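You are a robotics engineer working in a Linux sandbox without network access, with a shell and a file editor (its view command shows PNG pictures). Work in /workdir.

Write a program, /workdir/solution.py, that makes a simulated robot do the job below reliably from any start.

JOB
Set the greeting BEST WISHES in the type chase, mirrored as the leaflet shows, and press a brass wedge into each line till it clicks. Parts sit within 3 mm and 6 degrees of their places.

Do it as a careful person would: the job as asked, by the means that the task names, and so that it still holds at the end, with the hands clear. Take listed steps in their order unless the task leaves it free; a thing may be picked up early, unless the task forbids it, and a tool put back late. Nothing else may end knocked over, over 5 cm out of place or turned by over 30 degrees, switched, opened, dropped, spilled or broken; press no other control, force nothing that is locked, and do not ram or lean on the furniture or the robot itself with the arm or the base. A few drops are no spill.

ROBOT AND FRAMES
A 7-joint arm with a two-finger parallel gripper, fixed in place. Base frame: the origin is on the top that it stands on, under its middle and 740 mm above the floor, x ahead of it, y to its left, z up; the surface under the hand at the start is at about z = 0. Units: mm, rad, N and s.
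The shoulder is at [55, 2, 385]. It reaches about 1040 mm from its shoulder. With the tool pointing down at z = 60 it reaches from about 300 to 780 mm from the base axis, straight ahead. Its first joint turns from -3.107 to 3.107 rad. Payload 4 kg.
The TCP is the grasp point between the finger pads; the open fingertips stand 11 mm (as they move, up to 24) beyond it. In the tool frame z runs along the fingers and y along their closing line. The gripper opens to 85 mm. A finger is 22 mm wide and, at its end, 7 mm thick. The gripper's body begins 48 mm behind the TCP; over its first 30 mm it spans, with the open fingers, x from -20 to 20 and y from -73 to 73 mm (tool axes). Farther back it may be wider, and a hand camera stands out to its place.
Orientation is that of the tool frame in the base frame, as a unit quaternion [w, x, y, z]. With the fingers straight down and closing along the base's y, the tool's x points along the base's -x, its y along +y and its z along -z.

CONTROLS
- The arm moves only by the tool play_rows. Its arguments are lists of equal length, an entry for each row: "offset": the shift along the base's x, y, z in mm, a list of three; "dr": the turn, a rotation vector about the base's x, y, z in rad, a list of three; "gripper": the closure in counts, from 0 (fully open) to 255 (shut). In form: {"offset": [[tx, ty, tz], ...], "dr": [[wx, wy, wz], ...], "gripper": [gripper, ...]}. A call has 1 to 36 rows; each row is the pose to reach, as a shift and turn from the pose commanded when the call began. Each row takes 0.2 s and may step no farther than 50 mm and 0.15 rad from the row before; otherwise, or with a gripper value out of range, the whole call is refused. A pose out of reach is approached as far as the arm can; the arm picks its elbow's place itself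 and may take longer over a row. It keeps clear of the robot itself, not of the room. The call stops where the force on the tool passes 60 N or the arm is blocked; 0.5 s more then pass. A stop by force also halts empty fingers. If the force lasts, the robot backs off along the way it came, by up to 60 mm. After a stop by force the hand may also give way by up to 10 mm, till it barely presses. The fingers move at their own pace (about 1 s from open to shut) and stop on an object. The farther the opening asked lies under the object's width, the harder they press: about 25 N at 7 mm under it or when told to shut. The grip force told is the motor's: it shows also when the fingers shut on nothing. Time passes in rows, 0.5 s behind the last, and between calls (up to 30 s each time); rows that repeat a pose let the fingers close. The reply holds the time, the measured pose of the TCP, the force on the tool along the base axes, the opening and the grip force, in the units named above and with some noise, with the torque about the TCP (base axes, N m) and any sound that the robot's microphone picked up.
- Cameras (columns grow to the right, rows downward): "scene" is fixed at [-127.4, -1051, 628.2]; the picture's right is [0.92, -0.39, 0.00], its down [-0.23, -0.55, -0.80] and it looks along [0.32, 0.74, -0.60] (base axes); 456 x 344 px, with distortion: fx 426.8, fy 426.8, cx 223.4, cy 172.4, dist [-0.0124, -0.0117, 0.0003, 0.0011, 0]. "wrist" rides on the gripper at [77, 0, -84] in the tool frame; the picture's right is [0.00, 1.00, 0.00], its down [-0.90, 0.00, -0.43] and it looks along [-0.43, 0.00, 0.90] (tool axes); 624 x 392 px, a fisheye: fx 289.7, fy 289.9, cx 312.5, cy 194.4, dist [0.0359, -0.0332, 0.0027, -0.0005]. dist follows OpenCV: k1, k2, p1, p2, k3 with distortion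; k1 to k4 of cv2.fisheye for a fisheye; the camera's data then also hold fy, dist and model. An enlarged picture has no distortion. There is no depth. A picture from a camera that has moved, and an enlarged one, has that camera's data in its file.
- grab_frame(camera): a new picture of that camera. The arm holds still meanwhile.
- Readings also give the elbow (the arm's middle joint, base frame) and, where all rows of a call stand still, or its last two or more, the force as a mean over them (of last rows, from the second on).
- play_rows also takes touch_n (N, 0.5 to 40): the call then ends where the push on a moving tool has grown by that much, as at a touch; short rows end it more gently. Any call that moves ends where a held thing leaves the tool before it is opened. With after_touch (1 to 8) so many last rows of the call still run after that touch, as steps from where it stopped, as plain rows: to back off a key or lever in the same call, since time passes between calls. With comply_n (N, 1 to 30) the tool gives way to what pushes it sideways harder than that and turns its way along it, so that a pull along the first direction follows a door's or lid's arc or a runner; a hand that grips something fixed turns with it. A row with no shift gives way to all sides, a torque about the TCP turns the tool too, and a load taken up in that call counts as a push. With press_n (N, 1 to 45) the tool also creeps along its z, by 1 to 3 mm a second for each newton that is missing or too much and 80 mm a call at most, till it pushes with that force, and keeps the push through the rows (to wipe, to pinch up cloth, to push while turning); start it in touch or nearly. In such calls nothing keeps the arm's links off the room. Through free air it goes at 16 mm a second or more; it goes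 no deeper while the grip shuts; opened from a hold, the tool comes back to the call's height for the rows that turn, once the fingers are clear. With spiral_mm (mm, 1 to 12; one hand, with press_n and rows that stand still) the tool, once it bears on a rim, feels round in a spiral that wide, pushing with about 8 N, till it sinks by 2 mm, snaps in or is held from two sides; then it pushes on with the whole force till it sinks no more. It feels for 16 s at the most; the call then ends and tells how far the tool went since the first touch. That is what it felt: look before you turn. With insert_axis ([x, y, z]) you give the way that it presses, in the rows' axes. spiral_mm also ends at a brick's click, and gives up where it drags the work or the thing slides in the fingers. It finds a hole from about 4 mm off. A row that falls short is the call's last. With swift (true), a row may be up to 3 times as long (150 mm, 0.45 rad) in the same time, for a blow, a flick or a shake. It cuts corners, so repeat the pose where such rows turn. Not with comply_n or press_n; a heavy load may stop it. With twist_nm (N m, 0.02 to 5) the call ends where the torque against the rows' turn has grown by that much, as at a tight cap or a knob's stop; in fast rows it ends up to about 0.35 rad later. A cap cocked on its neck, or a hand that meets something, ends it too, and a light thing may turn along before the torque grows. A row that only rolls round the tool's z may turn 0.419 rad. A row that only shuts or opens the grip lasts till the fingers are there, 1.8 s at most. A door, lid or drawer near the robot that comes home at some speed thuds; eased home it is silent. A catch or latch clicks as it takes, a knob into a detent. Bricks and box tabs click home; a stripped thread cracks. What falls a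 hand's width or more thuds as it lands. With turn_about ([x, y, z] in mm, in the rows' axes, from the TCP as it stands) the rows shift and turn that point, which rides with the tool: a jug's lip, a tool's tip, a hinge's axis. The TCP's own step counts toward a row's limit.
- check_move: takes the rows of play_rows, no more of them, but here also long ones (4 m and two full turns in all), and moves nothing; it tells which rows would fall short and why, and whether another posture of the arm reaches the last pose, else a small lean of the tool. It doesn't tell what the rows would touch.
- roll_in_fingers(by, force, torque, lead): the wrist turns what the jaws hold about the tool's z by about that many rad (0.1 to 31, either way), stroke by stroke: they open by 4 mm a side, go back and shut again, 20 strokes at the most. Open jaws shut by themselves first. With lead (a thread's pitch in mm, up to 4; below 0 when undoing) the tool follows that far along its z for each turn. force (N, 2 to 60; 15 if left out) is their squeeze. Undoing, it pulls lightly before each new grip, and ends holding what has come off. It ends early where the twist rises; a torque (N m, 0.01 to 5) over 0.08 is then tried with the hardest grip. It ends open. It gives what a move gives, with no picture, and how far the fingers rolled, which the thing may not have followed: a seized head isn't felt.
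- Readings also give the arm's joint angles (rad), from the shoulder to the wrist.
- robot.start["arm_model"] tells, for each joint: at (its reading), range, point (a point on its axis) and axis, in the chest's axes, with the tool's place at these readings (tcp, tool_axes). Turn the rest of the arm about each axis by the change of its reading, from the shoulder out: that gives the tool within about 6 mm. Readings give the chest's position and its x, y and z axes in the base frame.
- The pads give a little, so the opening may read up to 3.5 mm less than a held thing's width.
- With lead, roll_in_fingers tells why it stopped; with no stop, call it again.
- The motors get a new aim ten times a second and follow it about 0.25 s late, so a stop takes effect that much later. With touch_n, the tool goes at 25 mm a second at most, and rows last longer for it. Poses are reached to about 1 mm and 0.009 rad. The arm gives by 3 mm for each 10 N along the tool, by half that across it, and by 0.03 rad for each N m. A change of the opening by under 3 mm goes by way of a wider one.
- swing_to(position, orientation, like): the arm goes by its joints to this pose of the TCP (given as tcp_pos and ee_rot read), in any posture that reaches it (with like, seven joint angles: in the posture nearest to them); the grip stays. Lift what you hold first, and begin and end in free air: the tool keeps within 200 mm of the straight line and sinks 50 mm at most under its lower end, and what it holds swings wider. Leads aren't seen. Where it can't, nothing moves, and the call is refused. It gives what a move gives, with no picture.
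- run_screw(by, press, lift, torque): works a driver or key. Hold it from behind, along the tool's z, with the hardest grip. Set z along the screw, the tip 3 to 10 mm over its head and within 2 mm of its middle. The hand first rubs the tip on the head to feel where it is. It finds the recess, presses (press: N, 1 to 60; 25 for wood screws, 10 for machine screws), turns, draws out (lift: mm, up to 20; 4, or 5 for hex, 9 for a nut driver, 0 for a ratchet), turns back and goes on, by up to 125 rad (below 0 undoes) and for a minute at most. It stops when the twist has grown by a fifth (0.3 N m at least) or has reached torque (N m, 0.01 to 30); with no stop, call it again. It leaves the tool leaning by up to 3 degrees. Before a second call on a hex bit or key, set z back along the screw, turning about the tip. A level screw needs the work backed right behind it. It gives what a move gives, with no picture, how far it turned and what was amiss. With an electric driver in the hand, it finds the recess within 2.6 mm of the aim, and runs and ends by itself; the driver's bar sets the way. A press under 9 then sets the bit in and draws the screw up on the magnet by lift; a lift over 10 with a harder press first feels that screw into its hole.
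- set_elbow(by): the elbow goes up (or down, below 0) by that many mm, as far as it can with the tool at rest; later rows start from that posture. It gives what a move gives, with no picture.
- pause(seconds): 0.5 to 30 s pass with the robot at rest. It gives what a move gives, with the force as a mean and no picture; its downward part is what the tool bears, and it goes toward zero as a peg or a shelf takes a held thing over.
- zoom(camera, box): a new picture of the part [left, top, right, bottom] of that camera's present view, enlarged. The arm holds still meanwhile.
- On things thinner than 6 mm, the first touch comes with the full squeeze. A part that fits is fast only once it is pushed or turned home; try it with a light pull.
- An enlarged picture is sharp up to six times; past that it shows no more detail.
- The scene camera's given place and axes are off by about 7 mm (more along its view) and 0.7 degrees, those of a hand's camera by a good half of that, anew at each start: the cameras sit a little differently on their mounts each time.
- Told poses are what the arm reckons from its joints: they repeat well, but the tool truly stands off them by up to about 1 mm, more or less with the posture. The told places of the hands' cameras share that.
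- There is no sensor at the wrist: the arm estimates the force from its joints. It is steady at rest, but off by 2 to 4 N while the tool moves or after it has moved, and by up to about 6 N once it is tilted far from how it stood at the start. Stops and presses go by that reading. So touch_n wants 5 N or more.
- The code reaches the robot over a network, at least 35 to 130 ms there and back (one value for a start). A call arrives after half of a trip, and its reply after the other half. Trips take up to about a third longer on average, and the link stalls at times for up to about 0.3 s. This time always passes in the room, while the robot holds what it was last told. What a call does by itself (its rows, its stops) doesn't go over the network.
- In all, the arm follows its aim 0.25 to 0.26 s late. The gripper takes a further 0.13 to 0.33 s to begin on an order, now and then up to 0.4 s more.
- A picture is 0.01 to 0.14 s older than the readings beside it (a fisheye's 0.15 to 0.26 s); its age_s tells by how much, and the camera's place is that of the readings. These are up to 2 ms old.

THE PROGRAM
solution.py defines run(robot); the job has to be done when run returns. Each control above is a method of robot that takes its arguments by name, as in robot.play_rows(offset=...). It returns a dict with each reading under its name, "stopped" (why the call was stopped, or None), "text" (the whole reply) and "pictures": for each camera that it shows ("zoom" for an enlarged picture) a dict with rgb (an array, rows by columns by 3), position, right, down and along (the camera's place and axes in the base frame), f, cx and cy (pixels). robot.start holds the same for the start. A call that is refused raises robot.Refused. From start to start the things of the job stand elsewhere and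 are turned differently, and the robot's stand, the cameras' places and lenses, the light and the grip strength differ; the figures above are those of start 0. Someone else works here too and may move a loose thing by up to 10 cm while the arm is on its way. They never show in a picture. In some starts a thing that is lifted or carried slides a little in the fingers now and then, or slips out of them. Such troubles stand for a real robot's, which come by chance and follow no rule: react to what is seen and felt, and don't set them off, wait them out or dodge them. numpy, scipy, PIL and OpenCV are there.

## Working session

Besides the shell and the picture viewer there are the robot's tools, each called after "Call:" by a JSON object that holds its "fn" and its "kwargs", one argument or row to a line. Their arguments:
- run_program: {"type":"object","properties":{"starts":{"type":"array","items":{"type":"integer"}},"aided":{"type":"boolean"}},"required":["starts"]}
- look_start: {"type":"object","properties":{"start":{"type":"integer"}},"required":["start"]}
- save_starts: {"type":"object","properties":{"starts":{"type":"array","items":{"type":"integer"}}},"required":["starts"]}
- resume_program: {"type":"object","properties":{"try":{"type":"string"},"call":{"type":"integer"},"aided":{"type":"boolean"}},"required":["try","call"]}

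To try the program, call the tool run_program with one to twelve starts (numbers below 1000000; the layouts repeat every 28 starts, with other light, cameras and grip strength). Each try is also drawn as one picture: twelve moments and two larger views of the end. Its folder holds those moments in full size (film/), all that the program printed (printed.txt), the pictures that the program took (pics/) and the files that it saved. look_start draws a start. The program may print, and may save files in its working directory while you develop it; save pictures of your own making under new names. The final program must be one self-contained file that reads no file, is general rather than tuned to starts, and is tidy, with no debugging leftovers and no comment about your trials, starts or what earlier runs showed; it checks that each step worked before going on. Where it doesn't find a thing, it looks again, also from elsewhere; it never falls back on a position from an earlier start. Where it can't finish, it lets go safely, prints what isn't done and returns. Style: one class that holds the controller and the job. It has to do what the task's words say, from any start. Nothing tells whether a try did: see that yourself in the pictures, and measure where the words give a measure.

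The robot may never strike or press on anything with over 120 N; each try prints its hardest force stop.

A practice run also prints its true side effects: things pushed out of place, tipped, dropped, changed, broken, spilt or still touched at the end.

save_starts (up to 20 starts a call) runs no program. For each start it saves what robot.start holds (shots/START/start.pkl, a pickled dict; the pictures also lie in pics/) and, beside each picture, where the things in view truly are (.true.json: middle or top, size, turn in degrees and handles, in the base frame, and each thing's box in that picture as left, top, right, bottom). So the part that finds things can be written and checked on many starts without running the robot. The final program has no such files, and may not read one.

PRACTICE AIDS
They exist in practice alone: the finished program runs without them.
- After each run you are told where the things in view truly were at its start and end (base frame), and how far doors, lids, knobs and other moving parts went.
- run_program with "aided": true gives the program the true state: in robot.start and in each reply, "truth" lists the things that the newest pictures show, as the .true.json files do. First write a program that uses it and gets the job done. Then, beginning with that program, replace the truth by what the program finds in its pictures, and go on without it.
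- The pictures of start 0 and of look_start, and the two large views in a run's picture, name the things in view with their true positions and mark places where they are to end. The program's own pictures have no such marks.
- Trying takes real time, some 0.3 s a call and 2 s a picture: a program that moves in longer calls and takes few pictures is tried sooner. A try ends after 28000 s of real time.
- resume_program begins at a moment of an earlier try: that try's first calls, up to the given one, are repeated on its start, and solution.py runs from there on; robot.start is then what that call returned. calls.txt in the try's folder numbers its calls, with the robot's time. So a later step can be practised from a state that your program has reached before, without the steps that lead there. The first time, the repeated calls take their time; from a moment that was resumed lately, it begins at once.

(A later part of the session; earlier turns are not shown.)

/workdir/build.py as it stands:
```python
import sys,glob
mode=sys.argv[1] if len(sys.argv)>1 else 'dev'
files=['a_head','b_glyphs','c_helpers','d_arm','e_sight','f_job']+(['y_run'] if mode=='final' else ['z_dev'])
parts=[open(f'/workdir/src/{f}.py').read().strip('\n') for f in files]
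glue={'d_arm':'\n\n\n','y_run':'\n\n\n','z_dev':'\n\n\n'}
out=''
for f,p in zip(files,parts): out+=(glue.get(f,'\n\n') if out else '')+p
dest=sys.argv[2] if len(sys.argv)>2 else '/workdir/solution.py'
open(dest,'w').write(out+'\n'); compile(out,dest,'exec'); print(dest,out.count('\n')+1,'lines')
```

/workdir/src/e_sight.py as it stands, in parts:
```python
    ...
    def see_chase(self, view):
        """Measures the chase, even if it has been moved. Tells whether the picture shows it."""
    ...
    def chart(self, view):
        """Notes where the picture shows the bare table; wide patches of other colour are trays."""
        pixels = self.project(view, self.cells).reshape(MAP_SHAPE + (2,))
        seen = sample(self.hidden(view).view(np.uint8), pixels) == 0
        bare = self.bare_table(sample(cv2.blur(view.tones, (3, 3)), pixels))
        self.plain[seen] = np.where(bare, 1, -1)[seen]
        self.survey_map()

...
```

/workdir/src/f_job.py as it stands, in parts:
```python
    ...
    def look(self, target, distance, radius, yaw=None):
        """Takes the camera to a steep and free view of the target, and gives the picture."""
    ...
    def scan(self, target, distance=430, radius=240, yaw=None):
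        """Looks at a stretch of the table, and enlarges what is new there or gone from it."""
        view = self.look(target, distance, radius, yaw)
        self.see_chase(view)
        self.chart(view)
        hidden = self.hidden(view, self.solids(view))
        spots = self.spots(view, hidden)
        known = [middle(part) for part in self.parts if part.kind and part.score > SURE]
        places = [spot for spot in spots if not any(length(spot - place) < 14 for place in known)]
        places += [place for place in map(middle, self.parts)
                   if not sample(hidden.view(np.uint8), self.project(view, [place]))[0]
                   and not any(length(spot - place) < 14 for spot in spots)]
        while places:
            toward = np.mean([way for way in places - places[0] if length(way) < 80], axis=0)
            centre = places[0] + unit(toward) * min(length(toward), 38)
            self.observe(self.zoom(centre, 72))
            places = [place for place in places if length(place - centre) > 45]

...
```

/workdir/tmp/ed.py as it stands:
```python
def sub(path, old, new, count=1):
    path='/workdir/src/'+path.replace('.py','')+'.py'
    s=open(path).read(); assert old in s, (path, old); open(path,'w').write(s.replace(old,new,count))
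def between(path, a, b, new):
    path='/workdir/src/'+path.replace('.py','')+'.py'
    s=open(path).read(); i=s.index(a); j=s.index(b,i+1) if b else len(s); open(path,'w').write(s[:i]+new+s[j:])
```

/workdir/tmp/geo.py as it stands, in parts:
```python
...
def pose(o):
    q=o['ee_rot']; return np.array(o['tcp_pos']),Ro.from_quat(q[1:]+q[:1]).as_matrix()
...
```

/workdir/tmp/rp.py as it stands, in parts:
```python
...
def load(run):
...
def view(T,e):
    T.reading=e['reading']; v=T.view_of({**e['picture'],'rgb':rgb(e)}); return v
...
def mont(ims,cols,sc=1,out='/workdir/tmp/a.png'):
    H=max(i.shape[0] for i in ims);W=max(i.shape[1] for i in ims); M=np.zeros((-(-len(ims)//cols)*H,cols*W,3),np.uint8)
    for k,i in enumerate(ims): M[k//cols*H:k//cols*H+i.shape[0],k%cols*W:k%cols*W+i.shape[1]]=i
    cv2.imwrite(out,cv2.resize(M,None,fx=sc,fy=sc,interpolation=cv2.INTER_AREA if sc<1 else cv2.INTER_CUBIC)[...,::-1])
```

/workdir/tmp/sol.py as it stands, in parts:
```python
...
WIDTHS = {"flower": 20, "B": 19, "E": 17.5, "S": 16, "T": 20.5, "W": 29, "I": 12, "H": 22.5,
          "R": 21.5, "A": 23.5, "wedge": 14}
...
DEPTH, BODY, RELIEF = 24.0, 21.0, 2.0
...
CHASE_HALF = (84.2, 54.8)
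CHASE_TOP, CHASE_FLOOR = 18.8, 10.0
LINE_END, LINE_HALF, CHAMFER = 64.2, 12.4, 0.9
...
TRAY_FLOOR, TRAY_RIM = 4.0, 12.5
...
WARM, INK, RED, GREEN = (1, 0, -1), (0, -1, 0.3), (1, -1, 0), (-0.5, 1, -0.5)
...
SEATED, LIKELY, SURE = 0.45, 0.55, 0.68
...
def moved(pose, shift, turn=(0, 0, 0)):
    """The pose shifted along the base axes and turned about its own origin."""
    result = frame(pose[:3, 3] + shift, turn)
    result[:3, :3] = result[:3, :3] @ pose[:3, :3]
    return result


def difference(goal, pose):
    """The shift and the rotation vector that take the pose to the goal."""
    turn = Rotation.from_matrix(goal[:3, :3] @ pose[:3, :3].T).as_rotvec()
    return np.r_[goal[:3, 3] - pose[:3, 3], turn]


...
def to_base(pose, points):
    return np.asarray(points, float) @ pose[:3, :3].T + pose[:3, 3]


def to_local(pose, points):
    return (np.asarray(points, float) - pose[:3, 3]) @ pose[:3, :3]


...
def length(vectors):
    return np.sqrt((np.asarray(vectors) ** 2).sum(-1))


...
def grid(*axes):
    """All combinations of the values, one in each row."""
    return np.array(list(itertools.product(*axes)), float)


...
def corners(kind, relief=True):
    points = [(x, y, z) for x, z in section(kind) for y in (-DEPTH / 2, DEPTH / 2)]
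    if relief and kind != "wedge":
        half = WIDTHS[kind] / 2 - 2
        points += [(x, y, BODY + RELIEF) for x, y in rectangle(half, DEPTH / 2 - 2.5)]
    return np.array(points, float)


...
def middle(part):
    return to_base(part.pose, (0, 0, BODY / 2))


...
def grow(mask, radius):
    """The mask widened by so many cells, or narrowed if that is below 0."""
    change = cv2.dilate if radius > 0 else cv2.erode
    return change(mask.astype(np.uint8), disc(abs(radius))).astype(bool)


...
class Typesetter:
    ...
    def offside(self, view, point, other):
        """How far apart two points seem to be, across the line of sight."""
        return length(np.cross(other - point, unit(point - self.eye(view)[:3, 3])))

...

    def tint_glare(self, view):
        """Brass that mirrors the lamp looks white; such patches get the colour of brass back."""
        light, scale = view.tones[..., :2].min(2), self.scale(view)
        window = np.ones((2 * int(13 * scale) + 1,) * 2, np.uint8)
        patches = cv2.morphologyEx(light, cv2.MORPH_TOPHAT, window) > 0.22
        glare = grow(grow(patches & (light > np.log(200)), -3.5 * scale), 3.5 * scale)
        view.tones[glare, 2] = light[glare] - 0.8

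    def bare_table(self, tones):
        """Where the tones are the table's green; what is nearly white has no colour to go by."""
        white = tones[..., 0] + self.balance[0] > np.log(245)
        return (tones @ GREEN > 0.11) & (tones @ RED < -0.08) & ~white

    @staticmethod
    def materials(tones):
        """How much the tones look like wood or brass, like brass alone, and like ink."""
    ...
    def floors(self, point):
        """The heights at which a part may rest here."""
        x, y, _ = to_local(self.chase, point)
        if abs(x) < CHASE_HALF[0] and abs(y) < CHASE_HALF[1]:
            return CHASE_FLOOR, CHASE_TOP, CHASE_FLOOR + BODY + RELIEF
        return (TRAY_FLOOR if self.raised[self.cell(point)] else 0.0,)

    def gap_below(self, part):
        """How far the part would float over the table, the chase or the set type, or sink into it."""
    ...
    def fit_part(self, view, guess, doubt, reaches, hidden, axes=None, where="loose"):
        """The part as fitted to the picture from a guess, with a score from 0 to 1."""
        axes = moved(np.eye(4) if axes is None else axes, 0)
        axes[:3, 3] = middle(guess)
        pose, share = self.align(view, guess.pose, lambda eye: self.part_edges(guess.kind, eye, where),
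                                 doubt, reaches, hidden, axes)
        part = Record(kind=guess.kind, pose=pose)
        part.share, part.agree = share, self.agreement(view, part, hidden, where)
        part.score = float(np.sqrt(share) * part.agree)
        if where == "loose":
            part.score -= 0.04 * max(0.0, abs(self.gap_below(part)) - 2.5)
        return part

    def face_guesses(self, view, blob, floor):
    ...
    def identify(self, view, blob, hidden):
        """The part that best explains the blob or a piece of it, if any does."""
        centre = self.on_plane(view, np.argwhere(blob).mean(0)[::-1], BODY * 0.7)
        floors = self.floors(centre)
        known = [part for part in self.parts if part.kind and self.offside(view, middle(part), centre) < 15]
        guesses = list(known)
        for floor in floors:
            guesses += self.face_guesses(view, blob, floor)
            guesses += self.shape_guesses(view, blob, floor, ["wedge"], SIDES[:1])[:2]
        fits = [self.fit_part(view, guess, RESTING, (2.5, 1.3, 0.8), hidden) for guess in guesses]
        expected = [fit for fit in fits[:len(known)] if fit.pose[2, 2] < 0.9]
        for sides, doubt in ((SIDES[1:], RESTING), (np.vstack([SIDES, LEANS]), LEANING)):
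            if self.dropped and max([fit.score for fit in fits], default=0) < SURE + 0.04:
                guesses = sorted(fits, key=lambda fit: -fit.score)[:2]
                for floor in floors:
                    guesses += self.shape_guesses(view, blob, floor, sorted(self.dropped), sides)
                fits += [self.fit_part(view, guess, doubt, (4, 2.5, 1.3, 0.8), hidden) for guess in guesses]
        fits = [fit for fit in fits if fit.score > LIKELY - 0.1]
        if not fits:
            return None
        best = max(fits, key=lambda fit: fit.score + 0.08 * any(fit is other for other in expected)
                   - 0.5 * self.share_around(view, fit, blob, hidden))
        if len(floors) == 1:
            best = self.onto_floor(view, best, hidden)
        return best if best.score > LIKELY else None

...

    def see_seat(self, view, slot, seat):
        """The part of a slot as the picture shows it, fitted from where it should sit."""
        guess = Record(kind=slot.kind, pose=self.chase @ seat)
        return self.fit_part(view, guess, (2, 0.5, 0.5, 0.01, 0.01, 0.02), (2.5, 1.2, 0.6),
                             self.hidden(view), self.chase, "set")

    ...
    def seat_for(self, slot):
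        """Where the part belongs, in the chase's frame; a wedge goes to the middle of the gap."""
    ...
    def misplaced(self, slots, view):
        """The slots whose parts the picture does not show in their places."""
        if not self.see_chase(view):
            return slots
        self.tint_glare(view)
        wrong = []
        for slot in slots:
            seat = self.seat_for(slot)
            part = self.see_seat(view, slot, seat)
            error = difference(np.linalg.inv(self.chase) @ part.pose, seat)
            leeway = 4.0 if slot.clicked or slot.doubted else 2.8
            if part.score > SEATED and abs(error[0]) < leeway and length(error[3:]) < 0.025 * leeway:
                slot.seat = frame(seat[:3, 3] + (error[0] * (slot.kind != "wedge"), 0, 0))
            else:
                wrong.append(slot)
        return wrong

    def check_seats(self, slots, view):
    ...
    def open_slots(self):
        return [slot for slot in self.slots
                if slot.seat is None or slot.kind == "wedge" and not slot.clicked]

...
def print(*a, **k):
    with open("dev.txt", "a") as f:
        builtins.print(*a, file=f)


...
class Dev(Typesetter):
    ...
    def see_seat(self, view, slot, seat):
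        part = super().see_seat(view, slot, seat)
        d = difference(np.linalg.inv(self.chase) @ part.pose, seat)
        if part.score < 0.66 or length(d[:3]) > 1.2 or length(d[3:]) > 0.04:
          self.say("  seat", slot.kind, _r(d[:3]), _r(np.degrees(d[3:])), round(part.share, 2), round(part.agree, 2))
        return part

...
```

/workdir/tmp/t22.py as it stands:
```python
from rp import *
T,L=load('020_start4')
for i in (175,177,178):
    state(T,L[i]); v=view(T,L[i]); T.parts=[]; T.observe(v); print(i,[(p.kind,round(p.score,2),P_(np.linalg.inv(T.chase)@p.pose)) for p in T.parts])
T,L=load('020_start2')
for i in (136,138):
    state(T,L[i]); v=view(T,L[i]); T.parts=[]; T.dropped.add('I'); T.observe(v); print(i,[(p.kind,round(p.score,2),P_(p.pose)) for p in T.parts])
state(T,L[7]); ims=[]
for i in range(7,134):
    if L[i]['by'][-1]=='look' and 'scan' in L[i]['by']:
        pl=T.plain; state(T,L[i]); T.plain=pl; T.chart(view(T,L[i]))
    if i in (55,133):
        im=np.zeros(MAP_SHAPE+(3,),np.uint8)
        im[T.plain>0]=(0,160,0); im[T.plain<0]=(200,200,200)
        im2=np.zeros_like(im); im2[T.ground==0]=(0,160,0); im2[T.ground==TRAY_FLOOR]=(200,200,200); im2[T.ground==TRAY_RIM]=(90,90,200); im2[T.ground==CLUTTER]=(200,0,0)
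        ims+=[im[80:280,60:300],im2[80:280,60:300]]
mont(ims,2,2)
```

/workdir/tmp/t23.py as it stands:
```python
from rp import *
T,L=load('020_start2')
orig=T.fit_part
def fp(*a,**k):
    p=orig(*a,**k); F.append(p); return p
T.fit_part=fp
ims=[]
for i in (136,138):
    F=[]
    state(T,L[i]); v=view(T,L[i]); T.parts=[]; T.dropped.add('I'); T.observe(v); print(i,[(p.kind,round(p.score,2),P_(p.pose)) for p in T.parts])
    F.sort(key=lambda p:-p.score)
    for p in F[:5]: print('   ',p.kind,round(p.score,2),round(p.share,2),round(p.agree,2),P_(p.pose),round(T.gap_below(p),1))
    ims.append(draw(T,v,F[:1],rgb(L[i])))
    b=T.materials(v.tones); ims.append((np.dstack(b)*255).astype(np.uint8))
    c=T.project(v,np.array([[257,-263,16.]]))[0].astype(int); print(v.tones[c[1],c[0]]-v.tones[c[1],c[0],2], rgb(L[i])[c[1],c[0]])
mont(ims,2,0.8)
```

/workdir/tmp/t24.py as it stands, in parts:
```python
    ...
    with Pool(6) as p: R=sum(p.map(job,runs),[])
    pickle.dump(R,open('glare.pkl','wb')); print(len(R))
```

View /workdir/tmp/a.png

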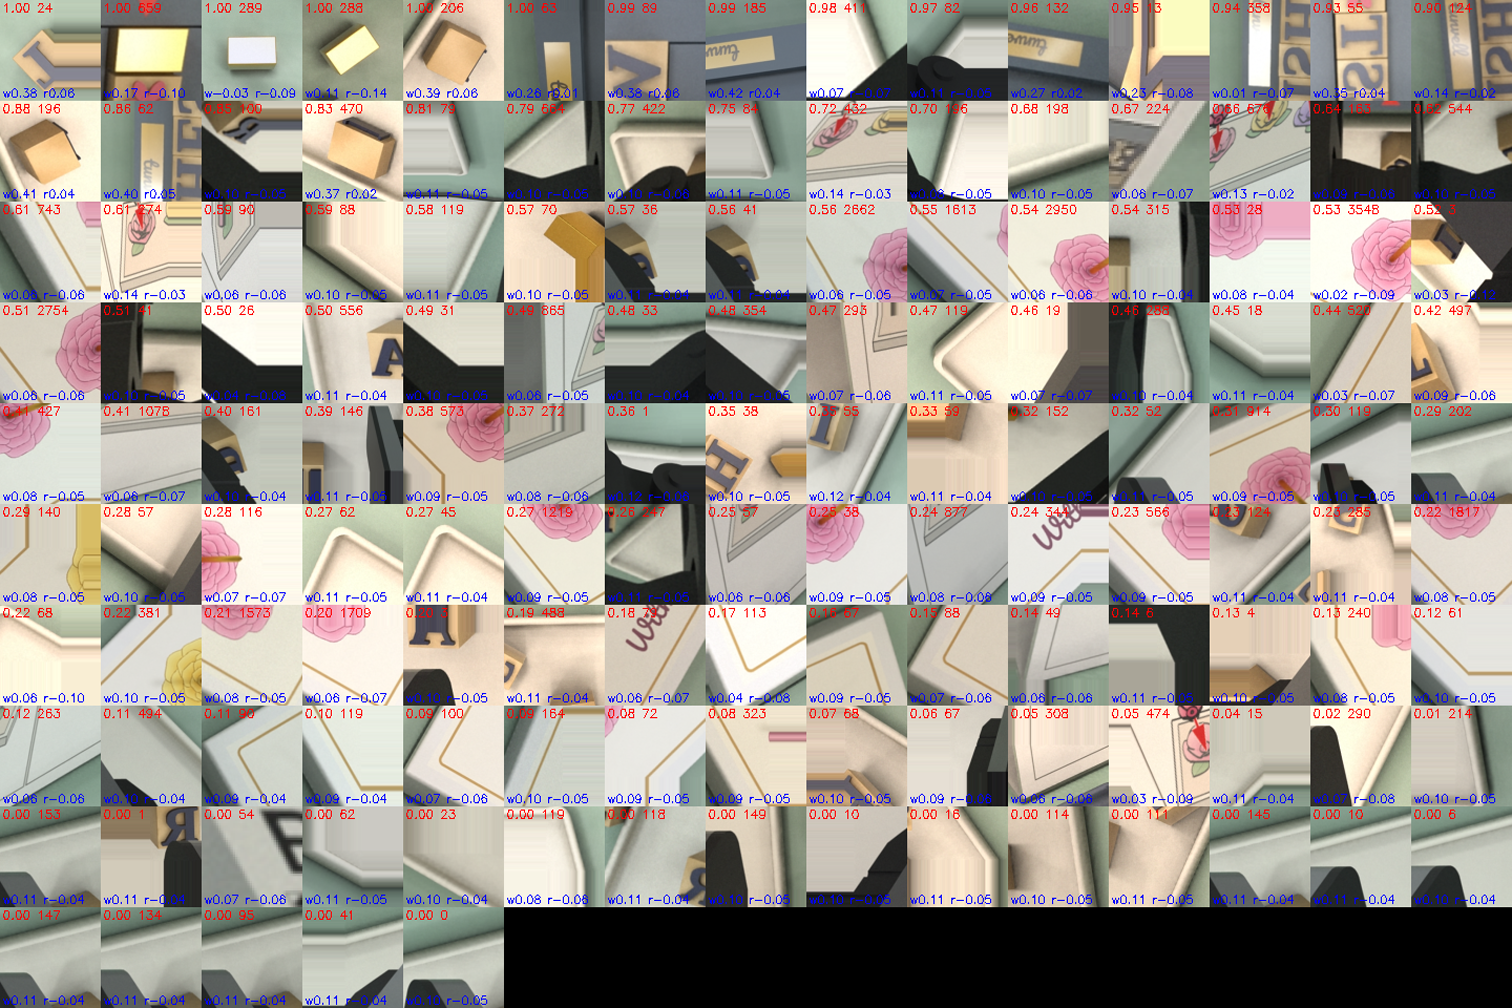

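```bash
cd /workdir/tmp; cat > t25.py <<'E'
from rp import *
R=pickle.load(open('glare.pkl','rb'))
R=[r for r in R if r['warm']<0.66 and r['ring']>0.8 and r['red']<0.03 and r['area']>45]
R.sort(key=lambda r:-r['ring']); print(len(R))
R=R[::max(1,len(R)//165+1)]
ims=[]
for r in R:
    im=r['crop'].copy(); cv2.putText(im,f"{r['ring']:.2f} {r['area']:.0f}",(2,11),0,.38,(255,0,0),1); cv2.putText(im,f"w{r['warm']:.2f} r{r['red']:.2f}",(2,92),0,.36,(0,0,255),1); ims.append(im)
mont(ims,15,1.05)
E
python3 t25.py
```

```text
150
```

View /workdir/tmp/a.png

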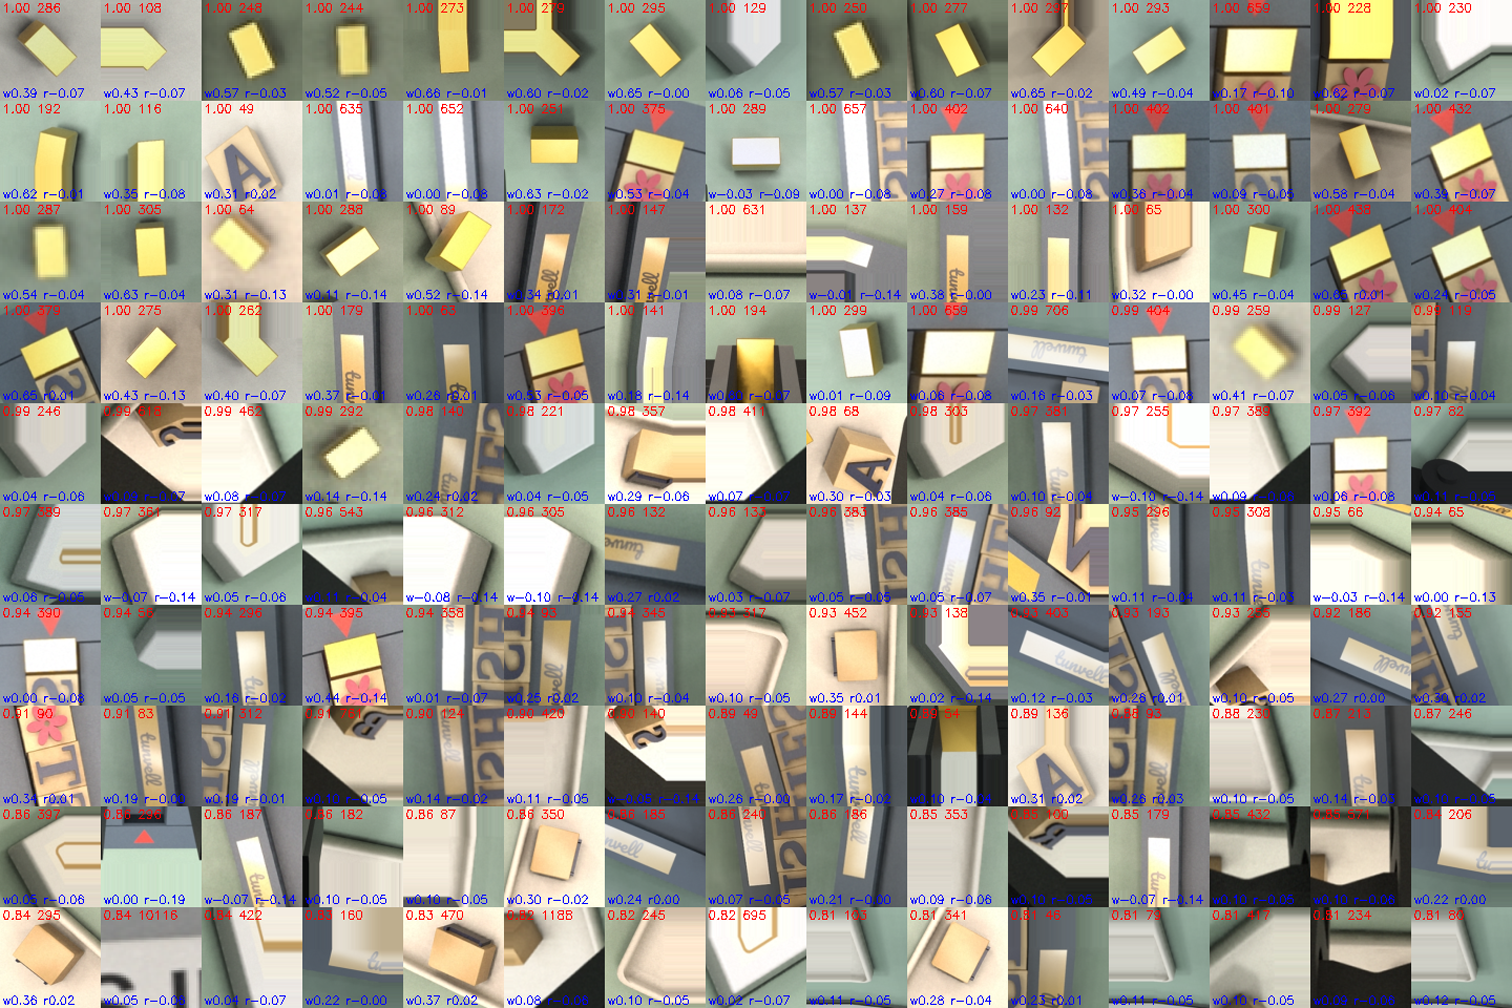

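```bash
cd /workdir; cat > tmp/e31.py <<'E'
from ed import *
between('e_sight','    def tint_glare(','    def bare_table(','''    def tint_glare(self, view):
        """Brass that mirrors the lamp looks white; such islands get the colour of brass back."""
        light, scale, hidden = view.tones[..., :2].min(2), self.scale(view), self.hidden(view)
        window = np.ones((2 * int(13 * scale) + 1,) * 2, np.uint8)
        bright = (cv2.morphologyEx(light, cv2.MORPH_TOPHAT, window) > 0.22) & (light > np.log(200))
        bright = grow(grow(bright, -3.5 * scale), 3.5 * scale)
        count, labels = cv2.connectedComponents(bright.view(np.uint8))
        for patch in (labels == label for label in range(1, count)):
            ring = grow(patch, 3 * scale) & ~grow(patch, 1.5 * scale)
            apart = (light[ring] < np.median(light[patch]) - 0.15) | (view.tones[ring] @ WARM > 0.28)
            wooden = np.median((view.tones[patch] + self.balance) @ RED) > 0.06
            if apart.sum() > 0.9 * len(apart) and not hidden[ring].any() and not wooden:
                view.tones[patch, 2] = light[patch] - 0.8

''')
sub('e_sight','''        floors = self.floors(centre)
        known =''','''        floors = self.floors(centre)
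        for slot in self.open_slots():
            seat = to_base(self.chase, (slot.x, slot.y, CHASE_FLOOR + BODY))
            if slot.seat is None and self.offside(view, centre, seat) < 8:
                part = self.see_seat(view, slot)
                if part.seated and part.score > SURE:
                    return part
        known =''')
between('e_sight','    def see_seat(',None,'''    def see_seat(self, view, slot):
        """The part of a slot as the picture shows it, fitted from where it should sit."""
        seat = self.seat_for(slot)
        guess = Record(kind=slot.kind, pose=self.chase @ seat)
        part = self.fit_part(view, guess, (2, 0.5, 0.5, 0.01, 0.01, 0.02), (2.5, 1.2, 0.6),
                             self.hidden(view), self.chase, "set")
        error = difference(np.linalg.inv(self.chase) @ part.pose, seat)
        leeway = 4.0 if slot.clicked or slot.doubted else 2.8
        part.seated = (part.score > SEATED and abs(error[0]) < leeway
                       and length(error[3:]) < 0.025 * leeway)
        part.seat = moved(seat, (error[0] * (slot.kind != "wedge"), 0, 0))
        return part
''')
between('f_job','''        wrong = []
        for slot in slots:
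            seat = self.seat_for(slot)''','''        return wrong
''','''        wrong = []
        for slot in slots:
            part = self.see_seat(view, slot)
            if part.seated:
                slot.seat = part.seat
            else:
                wrong.append(slot)
''')
sub('z_dev','''    def see_seat(self, view, slot, seat):
        part = super().see_seat(view, slot, seat)
''','''    def see_seat(self, view, slot):
        part = super().see_seat(view, slot)
        seat = self.seat_for(slot)
''')
E
cd tmp; python3 e31.py; cd ..; python3 build.py dev tmp/sol.py; cd tmp; python3 t22.py; python3 t23.py; cat t10.py | head -40
```

```text
tmp/sol.py 2087 lines
175 [('wedge', 0.91, '[-57.0, 22.5, 9.9] yaw -0.4 tilt 0.1')]
177 [('wedge', 0.92, '[-56.2, 22.0, 10.4] yaw -0.2 tilt 0.6')]
178 [('wedge', 0.95, '[-56.6, 22.0, 10.1] yaw -0.4 tilt 0.7')]
136 [('I', 0.8, '[257.7, -274.0, 9.9] yaw -20.0 tilt 89.9')]
138 [('I', np.float64(0.72), '[256.5, -258.2, 25.5] yaw -87.2 tilt 147.6')]
136 [('I', 0.8, '[257.7, -274.0, 9.9] yaw -20.0 tilt 89.9')]
    I 0.85 0.73 0.99 [257.4, -271.6, 6.1] yaw 83.6 tilt 90.0 -1.6
    I 0.84 0.72 0.99 [257.2, -271.6, 6.1] yaw -133.5 tilt 90.0 -1.7
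    I 0.8 0.67 0.97 [257.7, -274.0, 9.9] yaw -20.0 tilt 89.9 2.2
    I 0.69 0.52 0.95 [257.5, -266.6, 23.0] yaw -86.7 tilt 179.7 -1.8
    I 0.66 0.48 0.95 [257.5, -266.6, 23.0] yaw 92.2 tilt 179.9 -1.8
[0.3884654  0.34070063 0.        ] [217 179 132]
138 [('I', np.float64(0.72), '[256.5, -258.2, 25.5] yaw -87.2 tilt 147.6')]
    I 0.83 0.76 0.95 [256.6, -258.0, 22.5] yaw -87.3 tilt 147.5 1.3
    I 0.83 0.76 0.95 [256.6, -258.0, 22.5] yaw 92.7 tilt 147.5 1.3
    I 0.83 0.74 0.96 [257.1, -269.7, 21.7] yaw 93.4 tilt 142.1 1.1
    I 0.83 0.74 0.96 [257.1, -269.7, 21.7] yaw -86.6 tilt 142.1 1.1
    I 0.83 0.74 0.96 [257.1, -269.7, 22.2] yaw 93.5 tilt 142.3 1.6
[0.37451887 0.32502508 0.        ] [252 208 156]
from rp import *
# re-identify everything in the logged zooms; print the two best kinds for each blob
import re
verbose='-v' in sys.argv
tot=[];ims=[]
for run in [a for a in sys.argv[1:] if a[0]!='-']:
    s=int(run.split('start')[1]); T,L=load(run); tr=truth(s); bad=[]
    fits=[]; of=T.fit_part
    def fp(*a,**k):
        r=of(*a,**k); fits.append(r); return r
    T.fit_part=fp
    for k,e in enumerate(L):
        if 'scan' not in e['by'] or 'look' in e['by']: continue
        state(T,e); T.parts=[]; v=view(T,e); fits.clear(); T.observe(v); h=grow(T.hidden(v),8)
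        for p in tr:
            u=T.project(v,to_base(p.pose,corners(p.kind)))
            if sample(h.view(np.uint8),u).any(): continue
            near=[f for f in fits if length(middle(f)-middle(p))<14]
            def ok(f):
                e_=abs(wrap(heading(f.pose[:3,0])-heading(p.pose[:3,0]))); return f.kind==p.kind and (e_<.15 or p.kind in SYMMETRIC and e_>3)
            good=max([f.score for f in near if ok(f)],default=0); w=max([f for f in near if not ok(f)],key=lambda f:f.score,default=None)
            got=[q for q in T.parts if length((middle(q)-middle(p))[:2])<14]
            right=len(got)==1 and got[0].kind and ok(got[0])
            if right and abs(got[0].pose[2,3]-p.pose[2,3])>2: bad.append(f"#{k} {p.kind} FLOOR")
            tot.append((good,w.score if w else 0,bool(right)))
            if not right or good<.62 or w and w.score>good-.08 and w.kind!=p.kind:
                g=max([f for f in near if ok(f)],key=lambda f:f.score,default=None)
                bad.append(f"#{k} {p.kind} {good:.2f}"+(f"({g.share:.2f},{g.agree:.2f})" if g else '')+(f" vs {w.kind} {w.score:.2f}({w.share:.2f},{w.agree:.2f})" if w else '')+('' if right else ' WRONG'))
                if not right or good<.6:
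                    c=T.project(v,middle(p)); ims.append(cv2.getRectSubPix(rgb(e),(200,200),tuple(c)))
    print(run,'; '.join(bad))
t=np.array(tot); print(len(t),'right',t[:,2].sum(),'good pct',R_(np.percentile(t[:,0],[0,5,25,50]),2),'wrong pct',R_(np.percentile(t[:,1],[50,90,100]),2))
if ims: mont(ims[:24],8,1)
```

```bash
cd /workdir; cat > tmp/e32.py <<'E'
from ed import *
sub('e_sight','''        if where == "loose":
            part.score -= 0.04 * max(0.0, abs(self.gap_below(part)) - 2.5)
''','''        if where == "loose":
            unsupported = abs(pose[2, :3]).max() < 0.98 and len(self.floors(middle(part))) == 1
            part.score -= 0.04 * max(0.0, abs(self.gap_below(part)) - 2.5) + 0.1 * unsupported
''')
E
cd tmp; python3 e32.py; cd ..; python3 build.py dev tmp/sol.py; cd tmp; python3 t23.py | grep -v '^ '; sed -i "s/if 'scan' not in e\['by'\] or 'look' in e\['by'\]: continue/if 'scan' not in e['by'] or 'look' in e['by'] or 'survey' not in e['by']: continue/" t10.py; (OMP_NUM_THREADS=1 python3 t10.py 020_start2 017_start37 010_start21 017_start31 > o1.txt &  OMP_NUM_THREADS=1 python3 t10.py 020_start4 017_start53 017_start49 017_start63 > o2.txt; wait); cat o1.txt o2.txt
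```

```text
tmp/sol.py 2088 lines
136 [('I', np.float64(0.8), '[257.7, -274.0, 9.9] yaw -20.0 tilt 89.9')]
[0.3884654  0.34070063 0.        ] [217 179 132]
138 [('I', np.float64(0.62), '[256.5, -258.2, 25.5] yaw -87.2 tilt 147.6')]
[0.37451887 0.32502508 0.        ] [252 208 156]
020_start2 #31 E 0.71(0.85,0.77) vs I 0.65(0.70,0.78)
017_start37 #9 B 0.69(0.77,0.79) vs I 0.65(0.66,0.80); #11 E 0.72(0.82,0.80) vs I 0.65(0.71,0.77); #58 E 0.67(0.73,0.83) vs I 0.59(0.60,0.81)
010_start21 
017_start31 
113 right 113.0 good pct [0.64, 0.65, 0.7, 0.74] wrong pct [0.54, 0.67, 0.75]
020_start4 #9 E 0.69(0.75,0.79) vs I 0.66(0.65,0.82)
017_start53 
017_start49 #59 H 0.68(0.70,0.81) vs H 0.68(0.70,0.81) WRONG; #64 E 0.70(0.78,0.80) vs I 0.63(0.65,0.78); #65 E 0.69(0.75,0.80) vs I 0.61(0.62,0.78)
017_start63 #22 E 0.74(0.85,0.80) vs I 0.66(0.70,0.79)
107 right 106.0 good pct [0.63, 0.67, 0.71, 0.74] wrong pct [0.55, 0.65, 0.76]
```

```bash
cd /workdir/tmp; sed -i 's/for p in F\[:5\]/F=[p for p in F if 0.2>abs(p.pose[2,2]) and abs(p.pose[2,:3]).max()>.98]\n    for p in F[:5]/' t23.py; python3 t23.py | tail -7
```

```text
138 [('I', np.float64(0.62), '[256.5, -258.2, 25.5] yaw -87.2 tilt 147.6')]
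    I 0.68 0.7 0.96 [257.3, -274.3, 10.1] yaw 92.2 tilt 90.0 5.5
    I 0.68 0.7 0.96 [257.3, -274.3, 10.1] yaw -87.8 tilt 90.0 5.5
    I 0.66 0.9 0.94 [257.4, -273.7, 13.1] yaw 81.9 tilt 83.7 8.3
    I 0.66 0.9 0.94 [257.4, -273.7, 13.1] yaw -98.1 tilt 83.7 8.3
    I 0.65 0.89 0.94 [257.0, -273.8, 13.3] yaw 112.8 tilt 83.7 8.3
[0.37451887 0.32502508 0.        ] [252 208 156]
```

```bash
cd /workdir; cat > tmp/e33.py <<'E'
from ed import *
between('e_sight','    def gap_below(','    # ---- The parts','''    def gap_below(self, part):
        """How far the part would float over the table, the chase or the type, or sink into it."""
        box = corners(part.kind)
        points = to_base(part.pose, grid(*np.linspace(box.min(0), box.max(0), 5).T))
        x, y, _ = to_local(self.chase, points).T
        over_chase = (abs(x) < CHASE_HALF[0] - 1) & (abs(y) < CHASE_HALF[1] - 1)
        floor = np.where(over_chase, CHASE_TOP, TRAY_FLOOR / 2)
        for slot in sorted(self.slots, key=lambda slot: slot.seat is not None):
            beyond = np.maximum(abs(x - slot.x) - WIDTHS[slot.kind] / 2, abs(y - slot.y) - LINE_HALF)
            if slot.seat is None:
                floor[beyond < 2] = CHASE_FLOOR
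            else:
                floor[beyond < -2] = CHASE_FLOOR + BODY + 1
        return (points[:, 2] - floor).min()

''')
E
cd tmp; python3 e33.py; cd ..; python3 build.py dev tmp/sol.py; cd tmp; python3 t23.py | tail -7; python3 - <<'E'
from rp import *
T,L=load('020_start2')
print([(i,round(L[i]['state']['chase'][2,3],1)) for i in range(7,160) if abs(L[i]['state']['chase'][2,3])>1])
E
```

```text
tmp/sol.py 2089 lines
138 [('I', np.float64(0.81), '[257.3, -274.3, 10.1] yaw 92.2 tilt 90.0')]
    I 0.81 0.7 0.96 [257.3, -274.3, 10.1] yaw 92.2 tilt 90.0 2.1
    I 0.8 0.7 0.96 [257.3, -274.3, 10.1] yaw -87.8 tilt 90.0 2.1
    I 0.76 0.7 0.91 [256.3, -253.4, 10.1] yaw -88.1 tilt 90.0 2.1
    I 0.76 0.7 0.91 [256.3, -253.4, 10.1] yaw 91.9 tilt 90.0 2.1
    I 0.56 0.46 0.82 [265.7, -264.2, 10.0] yaw 171.2 tilt 90.0 2.0
[0.37451887 0.32502508 0.        ] [252 208 156]
[(120, np.float64(-1.1)), (121, np.float64(-1.1)), (138, np.float64(-3.5)), (139, np.float64(-3.5)), (140, np.float64(-3.5)), (141, np.float64(-3.5)), (142, np.float64(-3.5)), (143, np.float64(-3.5)), (144, np.float64(-3.5)), (145, np.float64(-3.5)), (146, np.float64(-3.5)), (147, np.float64(-3.5)), (148, np.float64(-3.5)), (149, np.float64(-3.5)), (150, np.float64(-3.5)), (151, np.float64(-3.5)), (152, np.float64(-3.5)), (153, np.float64(-3.5)), (154, np.float64(-3.5)), (155, np.float64(-3.5)), (156, np.float64(-3.5)), (157, np.float64(-3.5)), (158, np.float64(-3.5)), (159, np.float64(-3.5))]
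```

```bash
cd /workdir; cat > tmp/e34.py <<'E'
from ed import *
sub('f_job','''        view = self.look(target, distance, radius, yaw)
        self.see_chase(view)
        self.chart(view)
''','''        view, measured = self.look(target, distance, radius, yaw), self.chase
        if self.see_chase(view) and abs(self.chase - measured)[:2, 3].max() < 5:
            self.chase = measured
        self.chart(view)
''')
E
cd tmp; python3 e34.py; cd ..; python3 build.py dev; ls shots | wc -l; cat > tmp/bright.py <<'E'
import pickle,glob,numpy as np,cv2,sys
rows=[]
for f in glob.glob('/workdir/shots/*/start.pkl'):
    s=int(f.split('/')[-2]); d=pickle.load(open(f,'rb')); im=d['pictures']['wrist']['rgb'].astype(np.float32)
    t=np.log(cv2.blur(im,(5,5))+4); g=t@np.float32([-.5,1,-.5]); m=g>np.percentile(g,80)
    tab=np.median(im[m],0); hp=(im-cv2.GaussianBlur(im,(0,0),1.5))[m].std()
    gray=im.mean(2); gx=np.abs(np.diff(gray,axis=1)); g2=np.abs(gray[:,4:]-gray[:,:-4])
    sharp=np.percentile(gx,99.8)/np.percentile(g2,99.8)
    rows.append((s,s%28,*tab,np.log(tab[0]/tab[2]),hp,sharp))
r=np.array(rows); np.set_printoptions(suppress=True,linewidth=150,precision=2)
for name,c in (('green',3),('cast',5),('noise',6),('sharp',7)):
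    o=r[np.argsort(r[:,c])]; print(name,'low',[(int(a[0]),int(a[1]),round(float(a[c]),2)) for a in o[:5]],'high',[(int(a[0]),int(a[1]),round(float(a[c]),2)) for a in o[-5:]])
E
python3 tmp/bright.py
```

```text
/workdir/solution.py 2090 lines
28
green low [(1, 1, 119.0), (27, 27, 123.0), (11, 11, 131.0), (6, 6, 134.0), (26, 26, 136.0)] high [(12, 12, 186.0), (2, 2, 190.0), (25, 25, 197.0), (0, 0, 198.0), (20, 20, 210.0)]
cast low [(11, 11, -0.09), (6, 6, -0.08), (20, 20, -0.08), (4, 4, -0.06), (25, 25, -0.05)] high [(13, 13, 0.08), (27, 27, 0.09), (9, 9, 0.1), (10, 10, 0.1), (2, 2, 0.1)]
noise low [(26, 26, 2.34), (16, 16, 2.62), (6, 6, 2.69), (1, 1, 2.74), (19, 19, 2.79)] high [(11, 11, 4.47), (9, 9, 4.65), (14, 14, 4.75), (12, 12, 4.95), (2, 2, 5.36)]
sharp low [(17, 17, 0.35), (16, 16, 0.35), (8, 8, 0.36), (19, 19, 0.37), (5, 5, 0.4)] high [(9, 9, 0.65), (3, 3, 0.67), (14, 14, 0.68), (27, 27, 0.74), (22, 22, 0.74)]
```

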